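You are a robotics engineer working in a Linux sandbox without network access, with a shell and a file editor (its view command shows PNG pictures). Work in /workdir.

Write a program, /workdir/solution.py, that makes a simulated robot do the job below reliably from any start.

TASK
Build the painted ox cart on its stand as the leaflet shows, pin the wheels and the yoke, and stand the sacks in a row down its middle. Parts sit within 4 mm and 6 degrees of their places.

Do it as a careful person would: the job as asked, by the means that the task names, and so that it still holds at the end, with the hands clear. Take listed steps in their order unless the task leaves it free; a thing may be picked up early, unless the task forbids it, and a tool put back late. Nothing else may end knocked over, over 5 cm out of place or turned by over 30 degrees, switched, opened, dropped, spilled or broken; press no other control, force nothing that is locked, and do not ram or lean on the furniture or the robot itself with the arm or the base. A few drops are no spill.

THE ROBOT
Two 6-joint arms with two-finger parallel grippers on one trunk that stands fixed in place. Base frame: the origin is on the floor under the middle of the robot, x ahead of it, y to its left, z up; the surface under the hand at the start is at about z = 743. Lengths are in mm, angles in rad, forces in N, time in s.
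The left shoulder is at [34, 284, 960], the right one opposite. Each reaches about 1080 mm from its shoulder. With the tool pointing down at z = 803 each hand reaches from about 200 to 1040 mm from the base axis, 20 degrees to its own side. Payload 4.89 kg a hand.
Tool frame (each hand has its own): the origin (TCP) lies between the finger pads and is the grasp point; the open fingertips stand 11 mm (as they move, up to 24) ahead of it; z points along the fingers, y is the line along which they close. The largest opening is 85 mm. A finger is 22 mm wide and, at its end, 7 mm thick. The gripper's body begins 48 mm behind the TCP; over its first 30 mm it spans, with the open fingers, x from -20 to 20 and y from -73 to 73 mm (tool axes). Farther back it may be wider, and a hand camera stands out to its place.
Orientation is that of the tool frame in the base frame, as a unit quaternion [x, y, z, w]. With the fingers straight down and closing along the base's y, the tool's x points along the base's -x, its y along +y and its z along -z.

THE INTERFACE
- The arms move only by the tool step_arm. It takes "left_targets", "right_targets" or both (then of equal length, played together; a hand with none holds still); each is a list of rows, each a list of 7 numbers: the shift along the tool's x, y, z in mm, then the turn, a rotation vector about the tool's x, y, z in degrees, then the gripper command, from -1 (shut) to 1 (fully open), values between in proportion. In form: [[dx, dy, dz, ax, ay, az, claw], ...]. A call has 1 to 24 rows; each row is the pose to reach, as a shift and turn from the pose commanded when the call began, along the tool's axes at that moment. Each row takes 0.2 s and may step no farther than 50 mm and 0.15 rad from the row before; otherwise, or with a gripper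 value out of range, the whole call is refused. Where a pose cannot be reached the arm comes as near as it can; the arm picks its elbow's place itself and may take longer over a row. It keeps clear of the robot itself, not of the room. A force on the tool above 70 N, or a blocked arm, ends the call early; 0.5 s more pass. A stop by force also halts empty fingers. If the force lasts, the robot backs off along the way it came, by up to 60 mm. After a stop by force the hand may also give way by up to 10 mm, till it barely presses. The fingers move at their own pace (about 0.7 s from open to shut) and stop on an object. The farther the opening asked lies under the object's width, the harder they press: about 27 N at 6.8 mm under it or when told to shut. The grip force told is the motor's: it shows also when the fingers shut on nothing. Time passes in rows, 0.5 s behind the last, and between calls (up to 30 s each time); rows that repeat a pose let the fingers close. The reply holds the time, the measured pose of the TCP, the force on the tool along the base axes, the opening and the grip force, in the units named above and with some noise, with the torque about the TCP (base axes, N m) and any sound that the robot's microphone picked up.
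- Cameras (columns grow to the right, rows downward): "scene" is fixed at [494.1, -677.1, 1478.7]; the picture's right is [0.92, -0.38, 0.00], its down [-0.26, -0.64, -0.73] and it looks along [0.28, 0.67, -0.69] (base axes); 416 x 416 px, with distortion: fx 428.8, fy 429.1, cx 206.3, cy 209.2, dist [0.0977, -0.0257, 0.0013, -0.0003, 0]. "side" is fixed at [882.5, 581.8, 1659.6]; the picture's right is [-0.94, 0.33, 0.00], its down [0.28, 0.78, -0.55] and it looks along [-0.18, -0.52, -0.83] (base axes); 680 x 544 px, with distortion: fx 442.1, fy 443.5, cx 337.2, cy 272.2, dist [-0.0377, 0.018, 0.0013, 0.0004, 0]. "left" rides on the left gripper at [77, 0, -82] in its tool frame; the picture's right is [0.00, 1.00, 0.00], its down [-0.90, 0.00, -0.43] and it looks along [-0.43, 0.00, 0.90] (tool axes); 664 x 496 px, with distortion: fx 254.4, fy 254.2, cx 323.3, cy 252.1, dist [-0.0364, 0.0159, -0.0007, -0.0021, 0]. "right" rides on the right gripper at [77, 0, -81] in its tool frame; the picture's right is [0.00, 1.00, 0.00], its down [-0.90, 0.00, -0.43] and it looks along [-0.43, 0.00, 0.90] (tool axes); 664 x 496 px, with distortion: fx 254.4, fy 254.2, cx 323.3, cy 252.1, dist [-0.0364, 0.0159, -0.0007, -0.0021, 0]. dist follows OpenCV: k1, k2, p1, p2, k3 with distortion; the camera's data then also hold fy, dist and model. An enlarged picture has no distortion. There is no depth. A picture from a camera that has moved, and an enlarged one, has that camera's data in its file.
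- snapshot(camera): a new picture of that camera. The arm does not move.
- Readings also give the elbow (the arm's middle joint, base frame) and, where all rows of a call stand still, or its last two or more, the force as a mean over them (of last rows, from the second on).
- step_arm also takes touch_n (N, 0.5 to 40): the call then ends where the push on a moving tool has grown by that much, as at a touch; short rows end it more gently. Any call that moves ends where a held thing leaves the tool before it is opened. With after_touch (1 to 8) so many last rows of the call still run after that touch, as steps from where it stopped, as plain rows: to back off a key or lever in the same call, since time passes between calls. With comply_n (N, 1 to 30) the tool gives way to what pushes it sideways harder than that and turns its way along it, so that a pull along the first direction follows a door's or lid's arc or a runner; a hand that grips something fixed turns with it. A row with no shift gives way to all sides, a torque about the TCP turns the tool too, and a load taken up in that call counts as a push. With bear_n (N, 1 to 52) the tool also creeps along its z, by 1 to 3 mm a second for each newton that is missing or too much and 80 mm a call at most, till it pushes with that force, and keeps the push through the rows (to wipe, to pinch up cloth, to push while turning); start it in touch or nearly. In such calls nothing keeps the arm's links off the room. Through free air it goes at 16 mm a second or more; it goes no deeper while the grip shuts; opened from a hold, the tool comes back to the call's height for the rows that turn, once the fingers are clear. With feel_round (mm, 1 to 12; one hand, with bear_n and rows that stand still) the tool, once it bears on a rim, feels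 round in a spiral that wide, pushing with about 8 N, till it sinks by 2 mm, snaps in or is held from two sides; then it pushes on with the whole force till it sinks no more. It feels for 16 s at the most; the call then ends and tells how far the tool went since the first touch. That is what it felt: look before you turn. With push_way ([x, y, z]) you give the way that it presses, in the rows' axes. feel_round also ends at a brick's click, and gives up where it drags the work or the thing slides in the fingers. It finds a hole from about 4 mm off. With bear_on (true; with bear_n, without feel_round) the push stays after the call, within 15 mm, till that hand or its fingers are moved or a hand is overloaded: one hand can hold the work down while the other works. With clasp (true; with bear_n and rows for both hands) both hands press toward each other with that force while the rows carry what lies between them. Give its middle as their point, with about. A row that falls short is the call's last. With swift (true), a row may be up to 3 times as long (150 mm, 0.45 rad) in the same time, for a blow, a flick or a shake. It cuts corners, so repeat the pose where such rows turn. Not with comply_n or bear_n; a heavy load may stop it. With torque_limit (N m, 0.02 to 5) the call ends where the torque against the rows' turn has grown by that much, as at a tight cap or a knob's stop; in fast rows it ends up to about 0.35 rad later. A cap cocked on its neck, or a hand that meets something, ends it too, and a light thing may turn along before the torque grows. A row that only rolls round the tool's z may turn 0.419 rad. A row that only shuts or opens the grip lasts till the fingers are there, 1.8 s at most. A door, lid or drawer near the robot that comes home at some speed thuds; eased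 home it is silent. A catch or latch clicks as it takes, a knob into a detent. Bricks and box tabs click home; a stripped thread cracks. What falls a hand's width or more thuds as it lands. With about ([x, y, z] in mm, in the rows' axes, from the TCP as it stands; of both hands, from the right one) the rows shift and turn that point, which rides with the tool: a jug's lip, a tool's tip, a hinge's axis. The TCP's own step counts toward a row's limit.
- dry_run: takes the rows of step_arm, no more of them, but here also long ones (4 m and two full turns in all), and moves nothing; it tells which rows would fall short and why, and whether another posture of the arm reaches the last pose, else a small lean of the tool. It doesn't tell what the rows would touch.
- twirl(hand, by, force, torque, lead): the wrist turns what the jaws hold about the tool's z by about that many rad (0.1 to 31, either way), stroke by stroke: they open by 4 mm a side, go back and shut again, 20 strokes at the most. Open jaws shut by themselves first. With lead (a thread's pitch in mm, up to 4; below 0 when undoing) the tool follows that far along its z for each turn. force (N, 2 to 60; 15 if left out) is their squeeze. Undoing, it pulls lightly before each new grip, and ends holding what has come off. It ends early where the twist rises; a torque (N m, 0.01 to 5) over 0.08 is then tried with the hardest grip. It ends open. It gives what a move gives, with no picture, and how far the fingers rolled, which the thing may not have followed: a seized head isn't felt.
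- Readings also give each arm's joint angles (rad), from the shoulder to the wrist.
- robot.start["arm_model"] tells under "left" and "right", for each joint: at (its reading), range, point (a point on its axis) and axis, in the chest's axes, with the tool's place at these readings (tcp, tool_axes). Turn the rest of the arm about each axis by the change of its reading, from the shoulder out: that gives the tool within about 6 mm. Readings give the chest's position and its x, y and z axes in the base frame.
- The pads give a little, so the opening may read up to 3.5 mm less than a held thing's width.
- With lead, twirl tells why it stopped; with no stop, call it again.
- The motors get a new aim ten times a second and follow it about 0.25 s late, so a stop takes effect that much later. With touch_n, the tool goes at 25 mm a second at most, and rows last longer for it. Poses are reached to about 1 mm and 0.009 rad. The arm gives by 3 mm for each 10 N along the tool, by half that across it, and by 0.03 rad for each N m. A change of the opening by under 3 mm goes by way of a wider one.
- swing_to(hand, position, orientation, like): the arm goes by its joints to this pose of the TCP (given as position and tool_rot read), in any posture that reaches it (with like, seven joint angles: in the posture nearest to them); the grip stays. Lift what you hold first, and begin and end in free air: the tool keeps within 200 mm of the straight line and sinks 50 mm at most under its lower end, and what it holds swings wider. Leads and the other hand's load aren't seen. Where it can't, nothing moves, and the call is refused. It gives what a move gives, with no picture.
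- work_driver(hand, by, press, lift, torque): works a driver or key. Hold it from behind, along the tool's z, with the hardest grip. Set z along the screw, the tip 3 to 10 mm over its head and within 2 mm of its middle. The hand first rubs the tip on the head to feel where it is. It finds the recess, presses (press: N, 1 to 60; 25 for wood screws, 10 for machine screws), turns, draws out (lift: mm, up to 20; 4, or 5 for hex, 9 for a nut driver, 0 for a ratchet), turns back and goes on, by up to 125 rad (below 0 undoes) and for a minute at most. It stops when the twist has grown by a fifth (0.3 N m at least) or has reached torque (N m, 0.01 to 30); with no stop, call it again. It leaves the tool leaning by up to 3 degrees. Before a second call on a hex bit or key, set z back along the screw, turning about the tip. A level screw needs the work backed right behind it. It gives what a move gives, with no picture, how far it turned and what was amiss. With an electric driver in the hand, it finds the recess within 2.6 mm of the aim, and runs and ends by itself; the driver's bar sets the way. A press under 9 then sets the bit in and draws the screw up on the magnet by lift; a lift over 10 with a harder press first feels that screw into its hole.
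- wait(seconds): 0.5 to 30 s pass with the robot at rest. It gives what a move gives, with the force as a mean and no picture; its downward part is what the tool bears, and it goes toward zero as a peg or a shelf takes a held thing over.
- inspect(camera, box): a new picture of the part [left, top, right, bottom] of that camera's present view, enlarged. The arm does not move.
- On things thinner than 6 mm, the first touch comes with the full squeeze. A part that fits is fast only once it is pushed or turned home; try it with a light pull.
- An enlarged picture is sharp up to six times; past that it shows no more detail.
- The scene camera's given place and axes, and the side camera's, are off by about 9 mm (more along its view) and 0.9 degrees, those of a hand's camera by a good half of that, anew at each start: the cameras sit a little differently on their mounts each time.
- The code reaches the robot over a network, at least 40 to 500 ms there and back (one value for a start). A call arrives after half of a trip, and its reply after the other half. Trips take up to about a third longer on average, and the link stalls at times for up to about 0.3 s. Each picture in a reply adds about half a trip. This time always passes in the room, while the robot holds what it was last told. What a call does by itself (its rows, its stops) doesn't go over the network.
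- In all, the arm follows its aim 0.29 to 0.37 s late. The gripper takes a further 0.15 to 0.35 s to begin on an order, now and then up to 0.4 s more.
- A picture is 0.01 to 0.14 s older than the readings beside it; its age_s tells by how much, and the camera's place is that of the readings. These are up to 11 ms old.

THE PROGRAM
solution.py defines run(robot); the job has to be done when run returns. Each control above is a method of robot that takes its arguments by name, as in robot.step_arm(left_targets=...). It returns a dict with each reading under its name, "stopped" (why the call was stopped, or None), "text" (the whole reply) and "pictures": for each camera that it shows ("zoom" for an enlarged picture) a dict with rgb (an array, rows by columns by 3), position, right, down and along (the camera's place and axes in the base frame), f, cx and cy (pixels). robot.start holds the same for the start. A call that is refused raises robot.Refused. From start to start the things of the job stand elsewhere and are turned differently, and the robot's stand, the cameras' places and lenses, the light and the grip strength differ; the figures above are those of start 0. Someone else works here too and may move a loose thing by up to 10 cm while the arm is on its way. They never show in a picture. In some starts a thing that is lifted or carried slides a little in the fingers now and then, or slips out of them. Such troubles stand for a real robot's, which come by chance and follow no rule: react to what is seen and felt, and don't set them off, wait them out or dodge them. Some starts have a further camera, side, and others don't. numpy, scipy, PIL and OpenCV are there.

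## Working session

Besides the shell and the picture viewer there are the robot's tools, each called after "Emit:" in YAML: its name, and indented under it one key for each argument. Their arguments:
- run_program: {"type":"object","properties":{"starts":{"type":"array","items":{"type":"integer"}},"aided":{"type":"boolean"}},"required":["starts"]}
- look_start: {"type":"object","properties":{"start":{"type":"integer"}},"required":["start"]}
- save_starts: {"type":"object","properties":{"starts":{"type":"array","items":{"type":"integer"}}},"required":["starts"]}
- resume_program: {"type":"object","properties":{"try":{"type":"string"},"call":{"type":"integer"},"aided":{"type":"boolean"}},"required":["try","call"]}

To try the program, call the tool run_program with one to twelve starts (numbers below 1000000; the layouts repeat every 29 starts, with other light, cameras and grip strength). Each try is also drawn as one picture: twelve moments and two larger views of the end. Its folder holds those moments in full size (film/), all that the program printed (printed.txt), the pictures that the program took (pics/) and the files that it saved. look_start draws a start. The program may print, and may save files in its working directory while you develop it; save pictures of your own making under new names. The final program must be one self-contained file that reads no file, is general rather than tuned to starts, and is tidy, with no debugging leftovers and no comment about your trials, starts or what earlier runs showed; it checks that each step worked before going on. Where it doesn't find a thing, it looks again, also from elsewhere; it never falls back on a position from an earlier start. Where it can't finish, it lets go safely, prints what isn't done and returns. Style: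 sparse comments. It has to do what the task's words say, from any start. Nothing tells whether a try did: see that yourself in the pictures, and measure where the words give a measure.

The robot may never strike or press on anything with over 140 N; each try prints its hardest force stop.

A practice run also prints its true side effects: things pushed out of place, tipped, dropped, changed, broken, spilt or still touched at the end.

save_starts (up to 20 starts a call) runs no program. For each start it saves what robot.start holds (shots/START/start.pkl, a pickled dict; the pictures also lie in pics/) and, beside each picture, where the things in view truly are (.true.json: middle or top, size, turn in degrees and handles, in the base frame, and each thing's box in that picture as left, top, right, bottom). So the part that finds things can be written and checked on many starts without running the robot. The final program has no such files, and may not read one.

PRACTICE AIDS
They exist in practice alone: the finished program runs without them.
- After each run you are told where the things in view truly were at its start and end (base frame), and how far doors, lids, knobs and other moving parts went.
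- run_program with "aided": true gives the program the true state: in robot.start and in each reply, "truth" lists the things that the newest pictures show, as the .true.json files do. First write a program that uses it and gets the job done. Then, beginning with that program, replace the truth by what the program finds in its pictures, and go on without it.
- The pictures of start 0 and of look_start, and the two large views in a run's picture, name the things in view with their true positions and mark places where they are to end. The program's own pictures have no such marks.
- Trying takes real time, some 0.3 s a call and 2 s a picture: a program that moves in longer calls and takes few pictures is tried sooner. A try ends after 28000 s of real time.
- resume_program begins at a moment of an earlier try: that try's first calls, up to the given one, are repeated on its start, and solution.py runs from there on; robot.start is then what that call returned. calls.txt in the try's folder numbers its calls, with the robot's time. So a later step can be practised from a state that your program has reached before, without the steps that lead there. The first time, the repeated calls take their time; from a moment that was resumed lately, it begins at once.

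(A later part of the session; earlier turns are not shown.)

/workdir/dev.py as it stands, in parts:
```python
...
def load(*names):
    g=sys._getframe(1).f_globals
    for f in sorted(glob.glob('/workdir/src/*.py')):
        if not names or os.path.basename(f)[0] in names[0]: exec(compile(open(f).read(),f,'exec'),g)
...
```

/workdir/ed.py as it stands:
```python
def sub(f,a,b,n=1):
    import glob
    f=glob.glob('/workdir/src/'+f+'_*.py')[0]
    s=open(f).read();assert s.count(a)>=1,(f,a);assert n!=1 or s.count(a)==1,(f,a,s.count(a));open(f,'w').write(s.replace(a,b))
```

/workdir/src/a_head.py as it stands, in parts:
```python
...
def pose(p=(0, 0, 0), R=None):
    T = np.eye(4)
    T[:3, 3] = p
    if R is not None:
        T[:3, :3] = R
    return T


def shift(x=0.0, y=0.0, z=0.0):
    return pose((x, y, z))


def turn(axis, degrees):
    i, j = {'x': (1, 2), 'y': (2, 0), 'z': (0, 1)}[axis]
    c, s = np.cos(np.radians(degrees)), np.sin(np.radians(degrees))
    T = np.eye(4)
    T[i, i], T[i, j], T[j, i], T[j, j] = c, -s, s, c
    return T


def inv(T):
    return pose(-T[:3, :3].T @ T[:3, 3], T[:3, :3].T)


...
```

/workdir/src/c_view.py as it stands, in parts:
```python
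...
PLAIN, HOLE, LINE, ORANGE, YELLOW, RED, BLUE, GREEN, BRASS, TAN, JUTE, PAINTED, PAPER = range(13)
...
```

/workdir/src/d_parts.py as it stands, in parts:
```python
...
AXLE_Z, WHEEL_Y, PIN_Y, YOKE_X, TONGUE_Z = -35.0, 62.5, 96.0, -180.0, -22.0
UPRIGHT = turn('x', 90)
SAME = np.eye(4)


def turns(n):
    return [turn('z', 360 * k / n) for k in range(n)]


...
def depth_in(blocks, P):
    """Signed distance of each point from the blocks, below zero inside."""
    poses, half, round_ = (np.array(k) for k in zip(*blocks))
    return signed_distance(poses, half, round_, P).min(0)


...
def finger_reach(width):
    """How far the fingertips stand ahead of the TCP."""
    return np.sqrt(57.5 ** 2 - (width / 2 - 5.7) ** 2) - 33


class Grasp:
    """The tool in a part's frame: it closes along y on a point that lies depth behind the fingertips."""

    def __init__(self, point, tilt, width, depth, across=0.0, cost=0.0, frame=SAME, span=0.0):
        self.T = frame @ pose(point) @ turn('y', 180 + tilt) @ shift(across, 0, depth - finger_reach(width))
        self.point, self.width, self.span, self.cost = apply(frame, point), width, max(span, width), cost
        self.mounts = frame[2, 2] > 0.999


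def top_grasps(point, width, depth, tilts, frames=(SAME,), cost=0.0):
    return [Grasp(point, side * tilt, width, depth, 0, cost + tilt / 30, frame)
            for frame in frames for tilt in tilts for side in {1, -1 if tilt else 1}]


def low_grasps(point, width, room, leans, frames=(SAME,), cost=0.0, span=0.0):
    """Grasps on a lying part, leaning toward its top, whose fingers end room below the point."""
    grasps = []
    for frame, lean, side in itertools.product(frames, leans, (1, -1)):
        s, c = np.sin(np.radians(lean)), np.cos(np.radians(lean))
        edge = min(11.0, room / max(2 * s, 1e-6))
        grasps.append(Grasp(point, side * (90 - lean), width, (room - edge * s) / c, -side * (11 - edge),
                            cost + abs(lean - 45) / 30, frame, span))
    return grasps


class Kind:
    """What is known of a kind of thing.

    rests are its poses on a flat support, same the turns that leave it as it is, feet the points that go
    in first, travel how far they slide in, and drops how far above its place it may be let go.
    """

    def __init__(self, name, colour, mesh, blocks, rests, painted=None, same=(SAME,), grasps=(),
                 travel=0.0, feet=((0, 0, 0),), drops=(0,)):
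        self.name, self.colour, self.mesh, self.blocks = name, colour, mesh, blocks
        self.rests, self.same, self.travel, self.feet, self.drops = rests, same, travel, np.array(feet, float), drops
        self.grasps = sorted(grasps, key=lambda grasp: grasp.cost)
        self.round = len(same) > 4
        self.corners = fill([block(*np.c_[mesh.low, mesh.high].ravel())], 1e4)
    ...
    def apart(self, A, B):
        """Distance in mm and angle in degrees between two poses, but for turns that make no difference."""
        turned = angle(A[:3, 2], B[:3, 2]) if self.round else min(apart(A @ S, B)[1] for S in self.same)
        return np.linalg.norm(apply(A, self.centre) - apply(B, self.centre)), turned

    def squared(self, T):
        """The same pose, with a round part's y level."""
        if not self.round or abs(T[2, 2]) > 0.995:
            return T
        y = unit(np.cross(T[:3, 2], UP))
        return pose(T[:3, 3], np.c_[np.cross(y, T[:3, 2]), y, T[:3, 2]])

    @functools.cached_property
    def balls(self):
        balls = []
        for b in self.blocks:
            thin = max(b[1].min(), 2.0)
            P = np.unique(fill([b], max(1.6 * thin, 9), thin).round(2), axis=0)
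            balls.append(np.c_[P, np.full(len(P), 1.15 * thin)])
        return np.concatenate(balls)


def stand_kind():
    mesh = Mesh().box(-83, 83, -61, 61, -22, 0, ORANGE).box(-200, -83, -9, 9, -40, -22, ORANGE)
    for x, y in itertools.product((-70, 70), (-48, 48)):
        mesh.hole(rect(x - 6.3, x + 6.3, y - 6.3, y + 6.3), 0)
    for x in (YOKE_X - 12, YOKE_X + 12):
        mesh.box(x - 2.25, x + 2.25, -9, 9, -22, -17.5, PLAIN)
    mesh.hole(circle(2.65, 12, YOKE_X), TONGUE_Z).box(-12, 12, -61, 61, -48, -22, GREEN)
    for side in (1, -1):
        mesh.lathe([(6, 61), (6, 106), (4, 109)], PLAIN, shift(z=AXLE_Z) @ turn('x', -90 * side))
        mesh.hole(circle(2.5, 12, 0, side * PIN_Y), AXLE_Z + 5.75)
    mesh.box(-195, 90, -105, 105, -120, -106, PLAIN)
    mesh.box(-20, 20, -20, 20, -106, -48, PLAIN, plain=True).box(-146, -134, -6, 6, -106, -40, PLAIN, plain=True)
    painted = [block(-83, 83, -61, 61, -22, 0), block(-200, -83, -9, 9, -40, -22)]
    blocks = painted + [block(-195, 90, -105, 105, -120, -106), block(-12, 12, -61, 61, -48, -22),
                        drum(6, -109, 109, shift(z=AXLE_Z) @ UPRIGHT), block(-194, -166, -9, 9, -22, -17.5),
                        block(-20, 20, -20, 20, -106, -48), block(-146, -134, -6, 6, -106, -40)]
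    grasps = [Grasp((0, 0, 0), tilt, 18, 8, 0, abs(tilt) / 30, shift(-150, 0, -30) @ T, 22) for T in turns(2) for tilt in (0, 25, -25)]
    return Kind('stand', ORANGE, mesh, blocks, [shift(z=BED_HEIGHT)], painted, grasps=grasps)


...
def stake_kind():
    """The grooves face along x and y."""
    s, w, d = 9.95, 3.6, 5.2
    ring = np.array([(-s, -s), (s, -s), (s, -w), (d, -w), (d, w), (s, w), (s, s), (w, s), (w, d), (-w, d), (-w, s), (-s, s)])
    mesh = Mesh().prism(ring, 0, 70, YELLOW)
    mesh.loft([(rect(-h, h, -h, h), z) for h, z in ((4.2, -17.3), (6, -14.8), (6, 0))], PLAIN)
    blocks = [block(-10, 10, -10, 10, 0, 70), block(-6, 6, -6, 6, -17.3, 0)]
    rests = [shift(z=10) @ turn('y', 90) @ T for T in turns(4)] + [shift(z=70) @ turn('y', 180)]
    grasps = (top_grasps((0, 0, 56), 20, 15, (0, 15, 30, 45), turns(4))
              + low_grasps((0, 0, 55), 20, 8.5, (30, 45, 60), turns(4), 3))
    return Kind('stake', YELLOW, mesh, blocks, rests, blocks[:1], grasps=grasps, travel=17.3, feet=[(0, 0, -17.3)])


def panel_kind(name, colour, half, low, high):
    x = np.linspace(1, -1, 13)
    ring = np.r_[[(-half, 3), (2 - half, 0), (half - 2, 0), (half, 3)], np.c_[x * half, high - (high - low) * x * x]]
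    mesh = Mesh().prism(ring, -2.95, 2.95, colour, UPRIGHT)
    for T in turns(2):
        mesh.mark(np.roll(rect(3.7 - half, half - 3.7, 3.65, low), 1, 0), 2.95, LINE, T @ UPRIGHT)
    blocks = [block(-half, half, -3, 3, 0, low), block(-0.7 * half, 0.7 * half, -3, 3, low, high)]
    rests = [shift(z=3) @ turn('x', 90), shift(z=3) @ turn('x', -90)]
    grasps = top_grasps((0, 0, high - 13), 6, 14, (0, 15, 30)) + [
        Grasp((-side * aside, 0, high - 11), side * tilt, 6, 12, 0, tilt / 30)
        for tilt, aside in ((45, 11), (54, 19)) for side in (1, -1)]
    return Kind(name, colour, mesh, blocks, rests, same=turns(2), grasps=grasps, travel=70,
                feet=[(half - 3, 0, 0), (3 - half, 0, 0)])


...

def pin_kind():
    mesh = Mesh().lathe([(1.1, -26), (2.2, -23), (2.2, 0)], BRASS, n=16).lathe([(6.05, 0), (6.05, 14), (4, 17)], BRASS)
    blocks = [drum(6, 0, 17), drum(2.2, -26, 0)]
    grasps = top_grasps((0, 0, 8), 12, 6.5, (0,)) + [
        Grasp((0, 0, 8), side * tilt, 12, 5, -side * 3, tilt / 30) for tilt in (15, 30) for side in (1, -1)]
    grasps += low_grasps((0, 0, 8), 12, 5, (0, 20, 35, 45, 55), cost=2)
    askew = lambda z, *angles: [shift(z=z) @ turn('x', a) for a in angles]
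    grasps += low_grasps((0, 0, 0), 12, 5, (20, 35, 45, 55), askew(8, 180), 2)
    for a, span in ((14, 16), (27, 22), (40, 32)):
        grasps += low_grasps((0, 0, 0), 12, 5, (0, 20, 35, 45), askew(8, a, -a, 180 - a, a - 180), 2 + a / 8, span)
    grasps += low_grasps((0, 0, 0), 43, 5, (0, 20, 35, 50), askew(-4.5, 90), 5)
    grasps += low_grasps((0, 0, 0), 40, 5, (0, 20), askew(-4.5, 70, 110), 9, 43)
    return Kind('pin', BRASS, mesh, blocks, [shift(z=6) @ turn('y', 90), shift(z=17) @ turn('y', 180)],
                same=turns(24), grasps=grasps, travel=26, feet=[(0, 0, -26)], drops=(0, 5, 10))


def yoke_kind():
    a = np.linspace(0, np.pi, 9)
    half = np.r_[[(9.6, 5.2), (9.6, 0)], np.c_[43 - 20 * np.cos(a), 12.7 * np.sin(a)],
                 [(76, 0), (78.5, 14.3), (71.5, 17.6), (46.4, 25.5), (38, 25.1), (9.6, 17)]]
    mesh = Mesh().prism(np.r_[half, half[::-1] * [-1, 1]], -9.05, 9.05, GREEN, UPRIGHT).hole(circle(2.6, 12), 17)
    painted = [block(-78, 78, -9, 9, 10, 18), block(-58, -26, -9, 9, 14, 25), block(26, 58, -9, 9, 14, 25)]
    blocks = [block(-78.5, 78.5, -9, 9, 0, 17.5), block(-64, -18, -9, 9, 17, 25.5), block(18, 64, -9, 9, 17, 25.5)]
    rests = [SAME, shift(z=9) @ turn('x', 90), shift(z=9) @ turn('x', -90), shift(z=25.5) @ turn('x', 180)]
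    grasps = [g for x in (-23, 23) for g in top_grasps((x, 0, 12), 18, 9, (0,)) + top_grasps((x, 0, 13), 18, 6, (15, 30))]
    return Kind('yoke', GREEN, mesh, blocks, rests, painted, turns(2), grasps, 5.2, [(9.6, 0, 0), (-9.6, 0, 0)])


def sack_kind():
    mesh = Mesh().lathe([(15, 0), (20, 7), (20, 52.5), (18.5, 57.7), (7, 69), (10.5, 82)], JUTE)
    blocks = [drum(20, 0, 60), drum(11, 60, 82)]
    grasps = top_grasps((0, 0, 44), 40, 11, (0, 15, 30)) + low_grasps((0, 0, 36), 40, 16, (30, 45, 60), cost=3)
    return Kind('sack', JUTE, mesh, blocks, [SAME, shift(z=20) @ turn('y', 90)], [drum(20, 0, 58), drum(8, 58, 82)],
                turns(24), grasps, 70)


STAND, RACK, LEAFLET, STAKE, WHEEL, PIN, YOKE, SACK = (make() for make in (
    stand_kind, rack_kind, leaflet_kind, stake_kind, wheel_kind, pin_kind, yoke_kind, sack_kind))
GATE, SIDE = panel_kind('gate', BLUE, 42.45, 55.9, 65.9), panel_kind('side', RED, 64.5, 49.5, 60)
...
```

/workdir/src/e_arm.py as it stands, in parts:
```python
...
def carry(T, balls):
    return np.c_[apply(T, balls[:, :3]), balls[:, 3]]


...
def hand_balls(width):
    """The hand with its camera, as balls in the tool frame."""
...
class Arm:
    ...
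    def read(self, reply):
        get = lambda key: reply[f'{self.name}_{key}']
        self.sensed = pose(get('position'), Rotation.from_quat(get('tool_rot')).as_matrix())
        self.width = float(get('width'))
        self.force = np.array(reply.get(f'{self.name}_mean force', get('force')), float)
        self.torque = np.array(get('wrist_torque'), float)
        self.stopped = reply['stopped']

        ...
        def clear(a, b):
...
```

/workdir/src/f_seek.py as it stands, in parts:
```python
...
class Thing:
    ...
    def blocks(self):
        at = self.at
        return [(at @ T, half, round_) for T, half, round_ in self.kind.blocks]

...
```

```bash
cd /workdir; python3 summ.py 013
```

```text
## runs/013_start1 ['378', '863s'] Not done: wheel pin, wheel pin, yoke, yoke pin, sack, sack, sack
   167 gate left 2.83 | insert 1 short 2.85 False 
   174 gate left 2.83 | insert 2 short 2.25 False 
   181 gate left 2.83 | insert 3 short -0.15 False 
   254 side right 0.8 | gauge 2 0.43 0.86 0.81 0.89 [0.51, 0.34, -0.08, 1.39, -0.28, -0.07]
   277 wheel left 1.74 | gauge 2 0.61 0.65 [1.1, 0.6, 3.22, -0.1, -2.18, 0.07]
   297 wheel left 1.74 | insert 1 short 3.67 True 
   303 wheel left 1.74 | insert 2 short 26.27 True 
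   309 wheel left 1.74 | insert 3 short 1.27 True 
   318 722s touch on the way in [0.16 0.1 -2.01 -0.17 0.1 -0.18] [0 -1.5 0.1]
   327 wheel right 2.66 | gauge 2 0.66 0.77 [1.25, -0.54, 5.68, 0.16, -2.39, -0.12]
   350 pin left 6.71 | gauge 2 0.7 0.8 [1.89, -0.37, 2.78, 0.14, -1.48, -0.14]
   362 819s pin left 6.71 | the pin does not sit right.
   374 852s examine pin 0.52 [0.65 0.41 1.09 -0.52 -0.03 0.07]
   378 863s looked for pin [[803 107 843] [-0.13 -0.01 0.99] [0.41 -1.19 0.11]]
   378 863s pin left 6.71 | no way is found to bring a pin to its place.
   378 863s pin left 6.71 | no way is found to bring a pin to its place.
   378 863s pin left 6.71 | no way is found to bring a pin to its place.
   378 863s pin left 6.71 | no way is found to bring a pin to its place.
   378 863s pin left 6.71 | no way is found to bring a pin to its place.
   378 863s pin left 6.71 | no way is found to bring a pin to its place.
   378 863s pin left 6.71 | no way is found to bring a pin to its place.
   378 863s pin left 6.71 | no way is found to bring a pin to its place.
   378 863s pin left 6.71 | no way is found to bring a pin to its place.
   378 863s pin left 6.71 | no way is found to bring a pin to its place.
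   378 863s pin left 6.71 | no way is found to bring a pin to its place.
   378 863s pin left 6.71 | no way is found to bring a pin to its place.
   378 863s pin left 6.71 | no way is found to bring a pin to its place.
## runs/013_start12 ['419', '900s'] Not done: yoke, yoke pin, sack, sack, sack
   45 stake right 0.53 | gauge 2 0.77 0.91 [2.77, -0.71, 0.81, -0.57, 0.32, 0.15]
   150 gate right 0.79 | gauge 2 0.72 0.84 0.76 0.8 [2.67, -0.14, -0.54, 0.28, 0.38, -0.06]
   169 371s gate left 0.76 | left arm: stopped in row 9 (left hand): the held thing left the tool; the commanded pose is now the measured one.
   174 382s looked for gate [[719 110 831] [0.04 1 -0.04] [41 66 -71]]
   177 391s gate left 3.75 | the gate is not where it was.
   181 400s looked for gate [[719 124 803] [0 0 1] [-0.32 13.91 -28]]
   236 side left 0.55 | insert 1 short -0.2 True 
   278 wheel left 1.65 | gauge 2 0.77 0.76 [3.71, 0.48, 5.82, -0.35, -6.02, 0.24]
   308 wheel right 1.75 | gauge 2 0.74 0.74 [3.63, 0.32, 3.01, -0.21, -4.55, 0.15]
   325 wheel right 1.75 | insert 1 short 0.24 False 
   359 pin left 8.58 | insert 1 short 4.81 False 
   403 861s yoke right 2.54 | right arm: stopped in row 7 (right hand): the held thing left the tool; the commanded pose is now the measured one.
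   419 900s looked for yoke [[771 -186 757] [-0 0 1] [-31 -75 -240]]
   419 900s yoke right 2.54 | no way is found to bring a yoke to its place.
   419 900s yoke right 2.54 | no way is found to bring a yoke to its place.
   419 900s yoke right 2.54 | no way is found to bring a yoke to its place.
   419 900s yoke right 2.54 | no way is found to bring a yoke to its place.
   419 900s yoke right 2.54 | no way is found to bring a yoke to its place.
   419 900s yoke right 2.54 | no way is found to bring a yoke to its place.
   419 900s yoke right 2.54 | no way is found to bring a yoke to its place.
   419 900s yoke right 2.54 | no way is found to bring a yoke to its place.
   419 900s yoke right 2.54 | no way is found to bring a yoke to its place.
   419 900s yoke right 2.54 | no way is found to bring a yoke to its place.
   419 900s yoke right 2.54 | no way is found to bring a yoke to its place.
   419 900s yoke right 2.54 | no way is found to bring a yoke to its place.
   419 900s yoke right 2.54 | no way is found to bring a yoke to its place.
## runs/013_start5 ['503', '1214s'] Not done: wheel, wheel pin, wheel pin, yoke, yoke pin, sack, sack, sack
   200 side right 1.05 | gauge 2 0.49 0.89 0.84 0.83 [0.5, 0.75, -0.95, 0.48, 0.08, 0.25]
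   205 471s side right 1.05 | the side is not seen in the hand.
   234 side left 1.07 | gauge 2 0.53 0.91 0.92 0.77 [1.87, 1.09, 6.02, -0.13, -0.58, 0.0]
   263 wheel right 1.68 | gauge 2 0.72 0.7 [4.71, -0.57, 3.6, -0.25, -2.46, 0.18]
   286 638s wheel left 2.15 | left arm: stopped in row 6 (left hand): the held thing left the tool; the commanded pose is now the measured one.
   291 648s looked for wheel [[844 265 811] [-0.05 -1 0.01] [13.26 10.74 -32]]
   294 656s wheel left 2.16 | the wheel is not where it was.
   351 801s looked for wheel None
   404 941s wheel left 2.16 | no wheel is found.
   461 1098s wheel left 2.16 | no wheel is found.
   503 1214s wheel left 2.16 | no way is found to bring a wheel to its place.
   503 1214s wheel left 2.16 | no way is found to bring a wheel to its place.
   503 1214s wheel left 2.16 | no way is found to bring a wheel to its place.
   503 1214s wheel left 2.16 | no way is found to bring a wheel to its place.
   503 1214s wheel left 2.16 | no way is found to bring a wheel to its place.
   503 1214s wheel left 2.16 | no way is found to bring a wheel to its place.
   503 1214s wheel left 2.16 | no way is found to bring a wheel to its place.
   503 1214s wheel left 2.16 | no way is found to bring a wheel to its place.
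   503 1214s wheel left 2.16 | no way is found to bring a wheel to its place.
## runs/013_start8 ['512', '1084s'] The cart is built, pinned and loaded.
   135 297s draw nearer inf [-44 -0 -0]
   142 322s slid [41 0.81 -0.54 -0 -0.57 -0.23] [5.1 0.2 1.6] [0.03 0.11 0]
   243 side right 1.07 | gauge 2 0.49 0.93 0.73 0.88 [-0.85, 0.8, 0.77, -0.1, -0.19, 0.06]
   268 wheel left 1.62 | gauge 2 0.85 0.74 [3.09, -0.6, 3.65, -0.03, -2.3, 0.02]
   297 wheel right 1.68 | gauge 2 0.57 0.79 [3.99, 0.71, 5.08, 0.29, -2.71, -0.2]
   350 pin right 6.39 | gauge 2 0.42 0.78 [-0.05, 0.5, 0.47, 0.06, 0.39, 0.06]
   376 yoke right 2.49 | gauge 2 0.65 0.71 [0.76, -0.64, -0.44, -0.06, -3.95, -0.25]
   379 808s yoke right 2.49 | the yoke met something on its way.
   461 sack right 1.4 | gauge 2 0.54 0.5 0.64 0.61 0.8 0.61 0.8 0.66 0.74 0.53 [0.3, 0.19, 4.9, -0.59, 0.56, 0.16]
```

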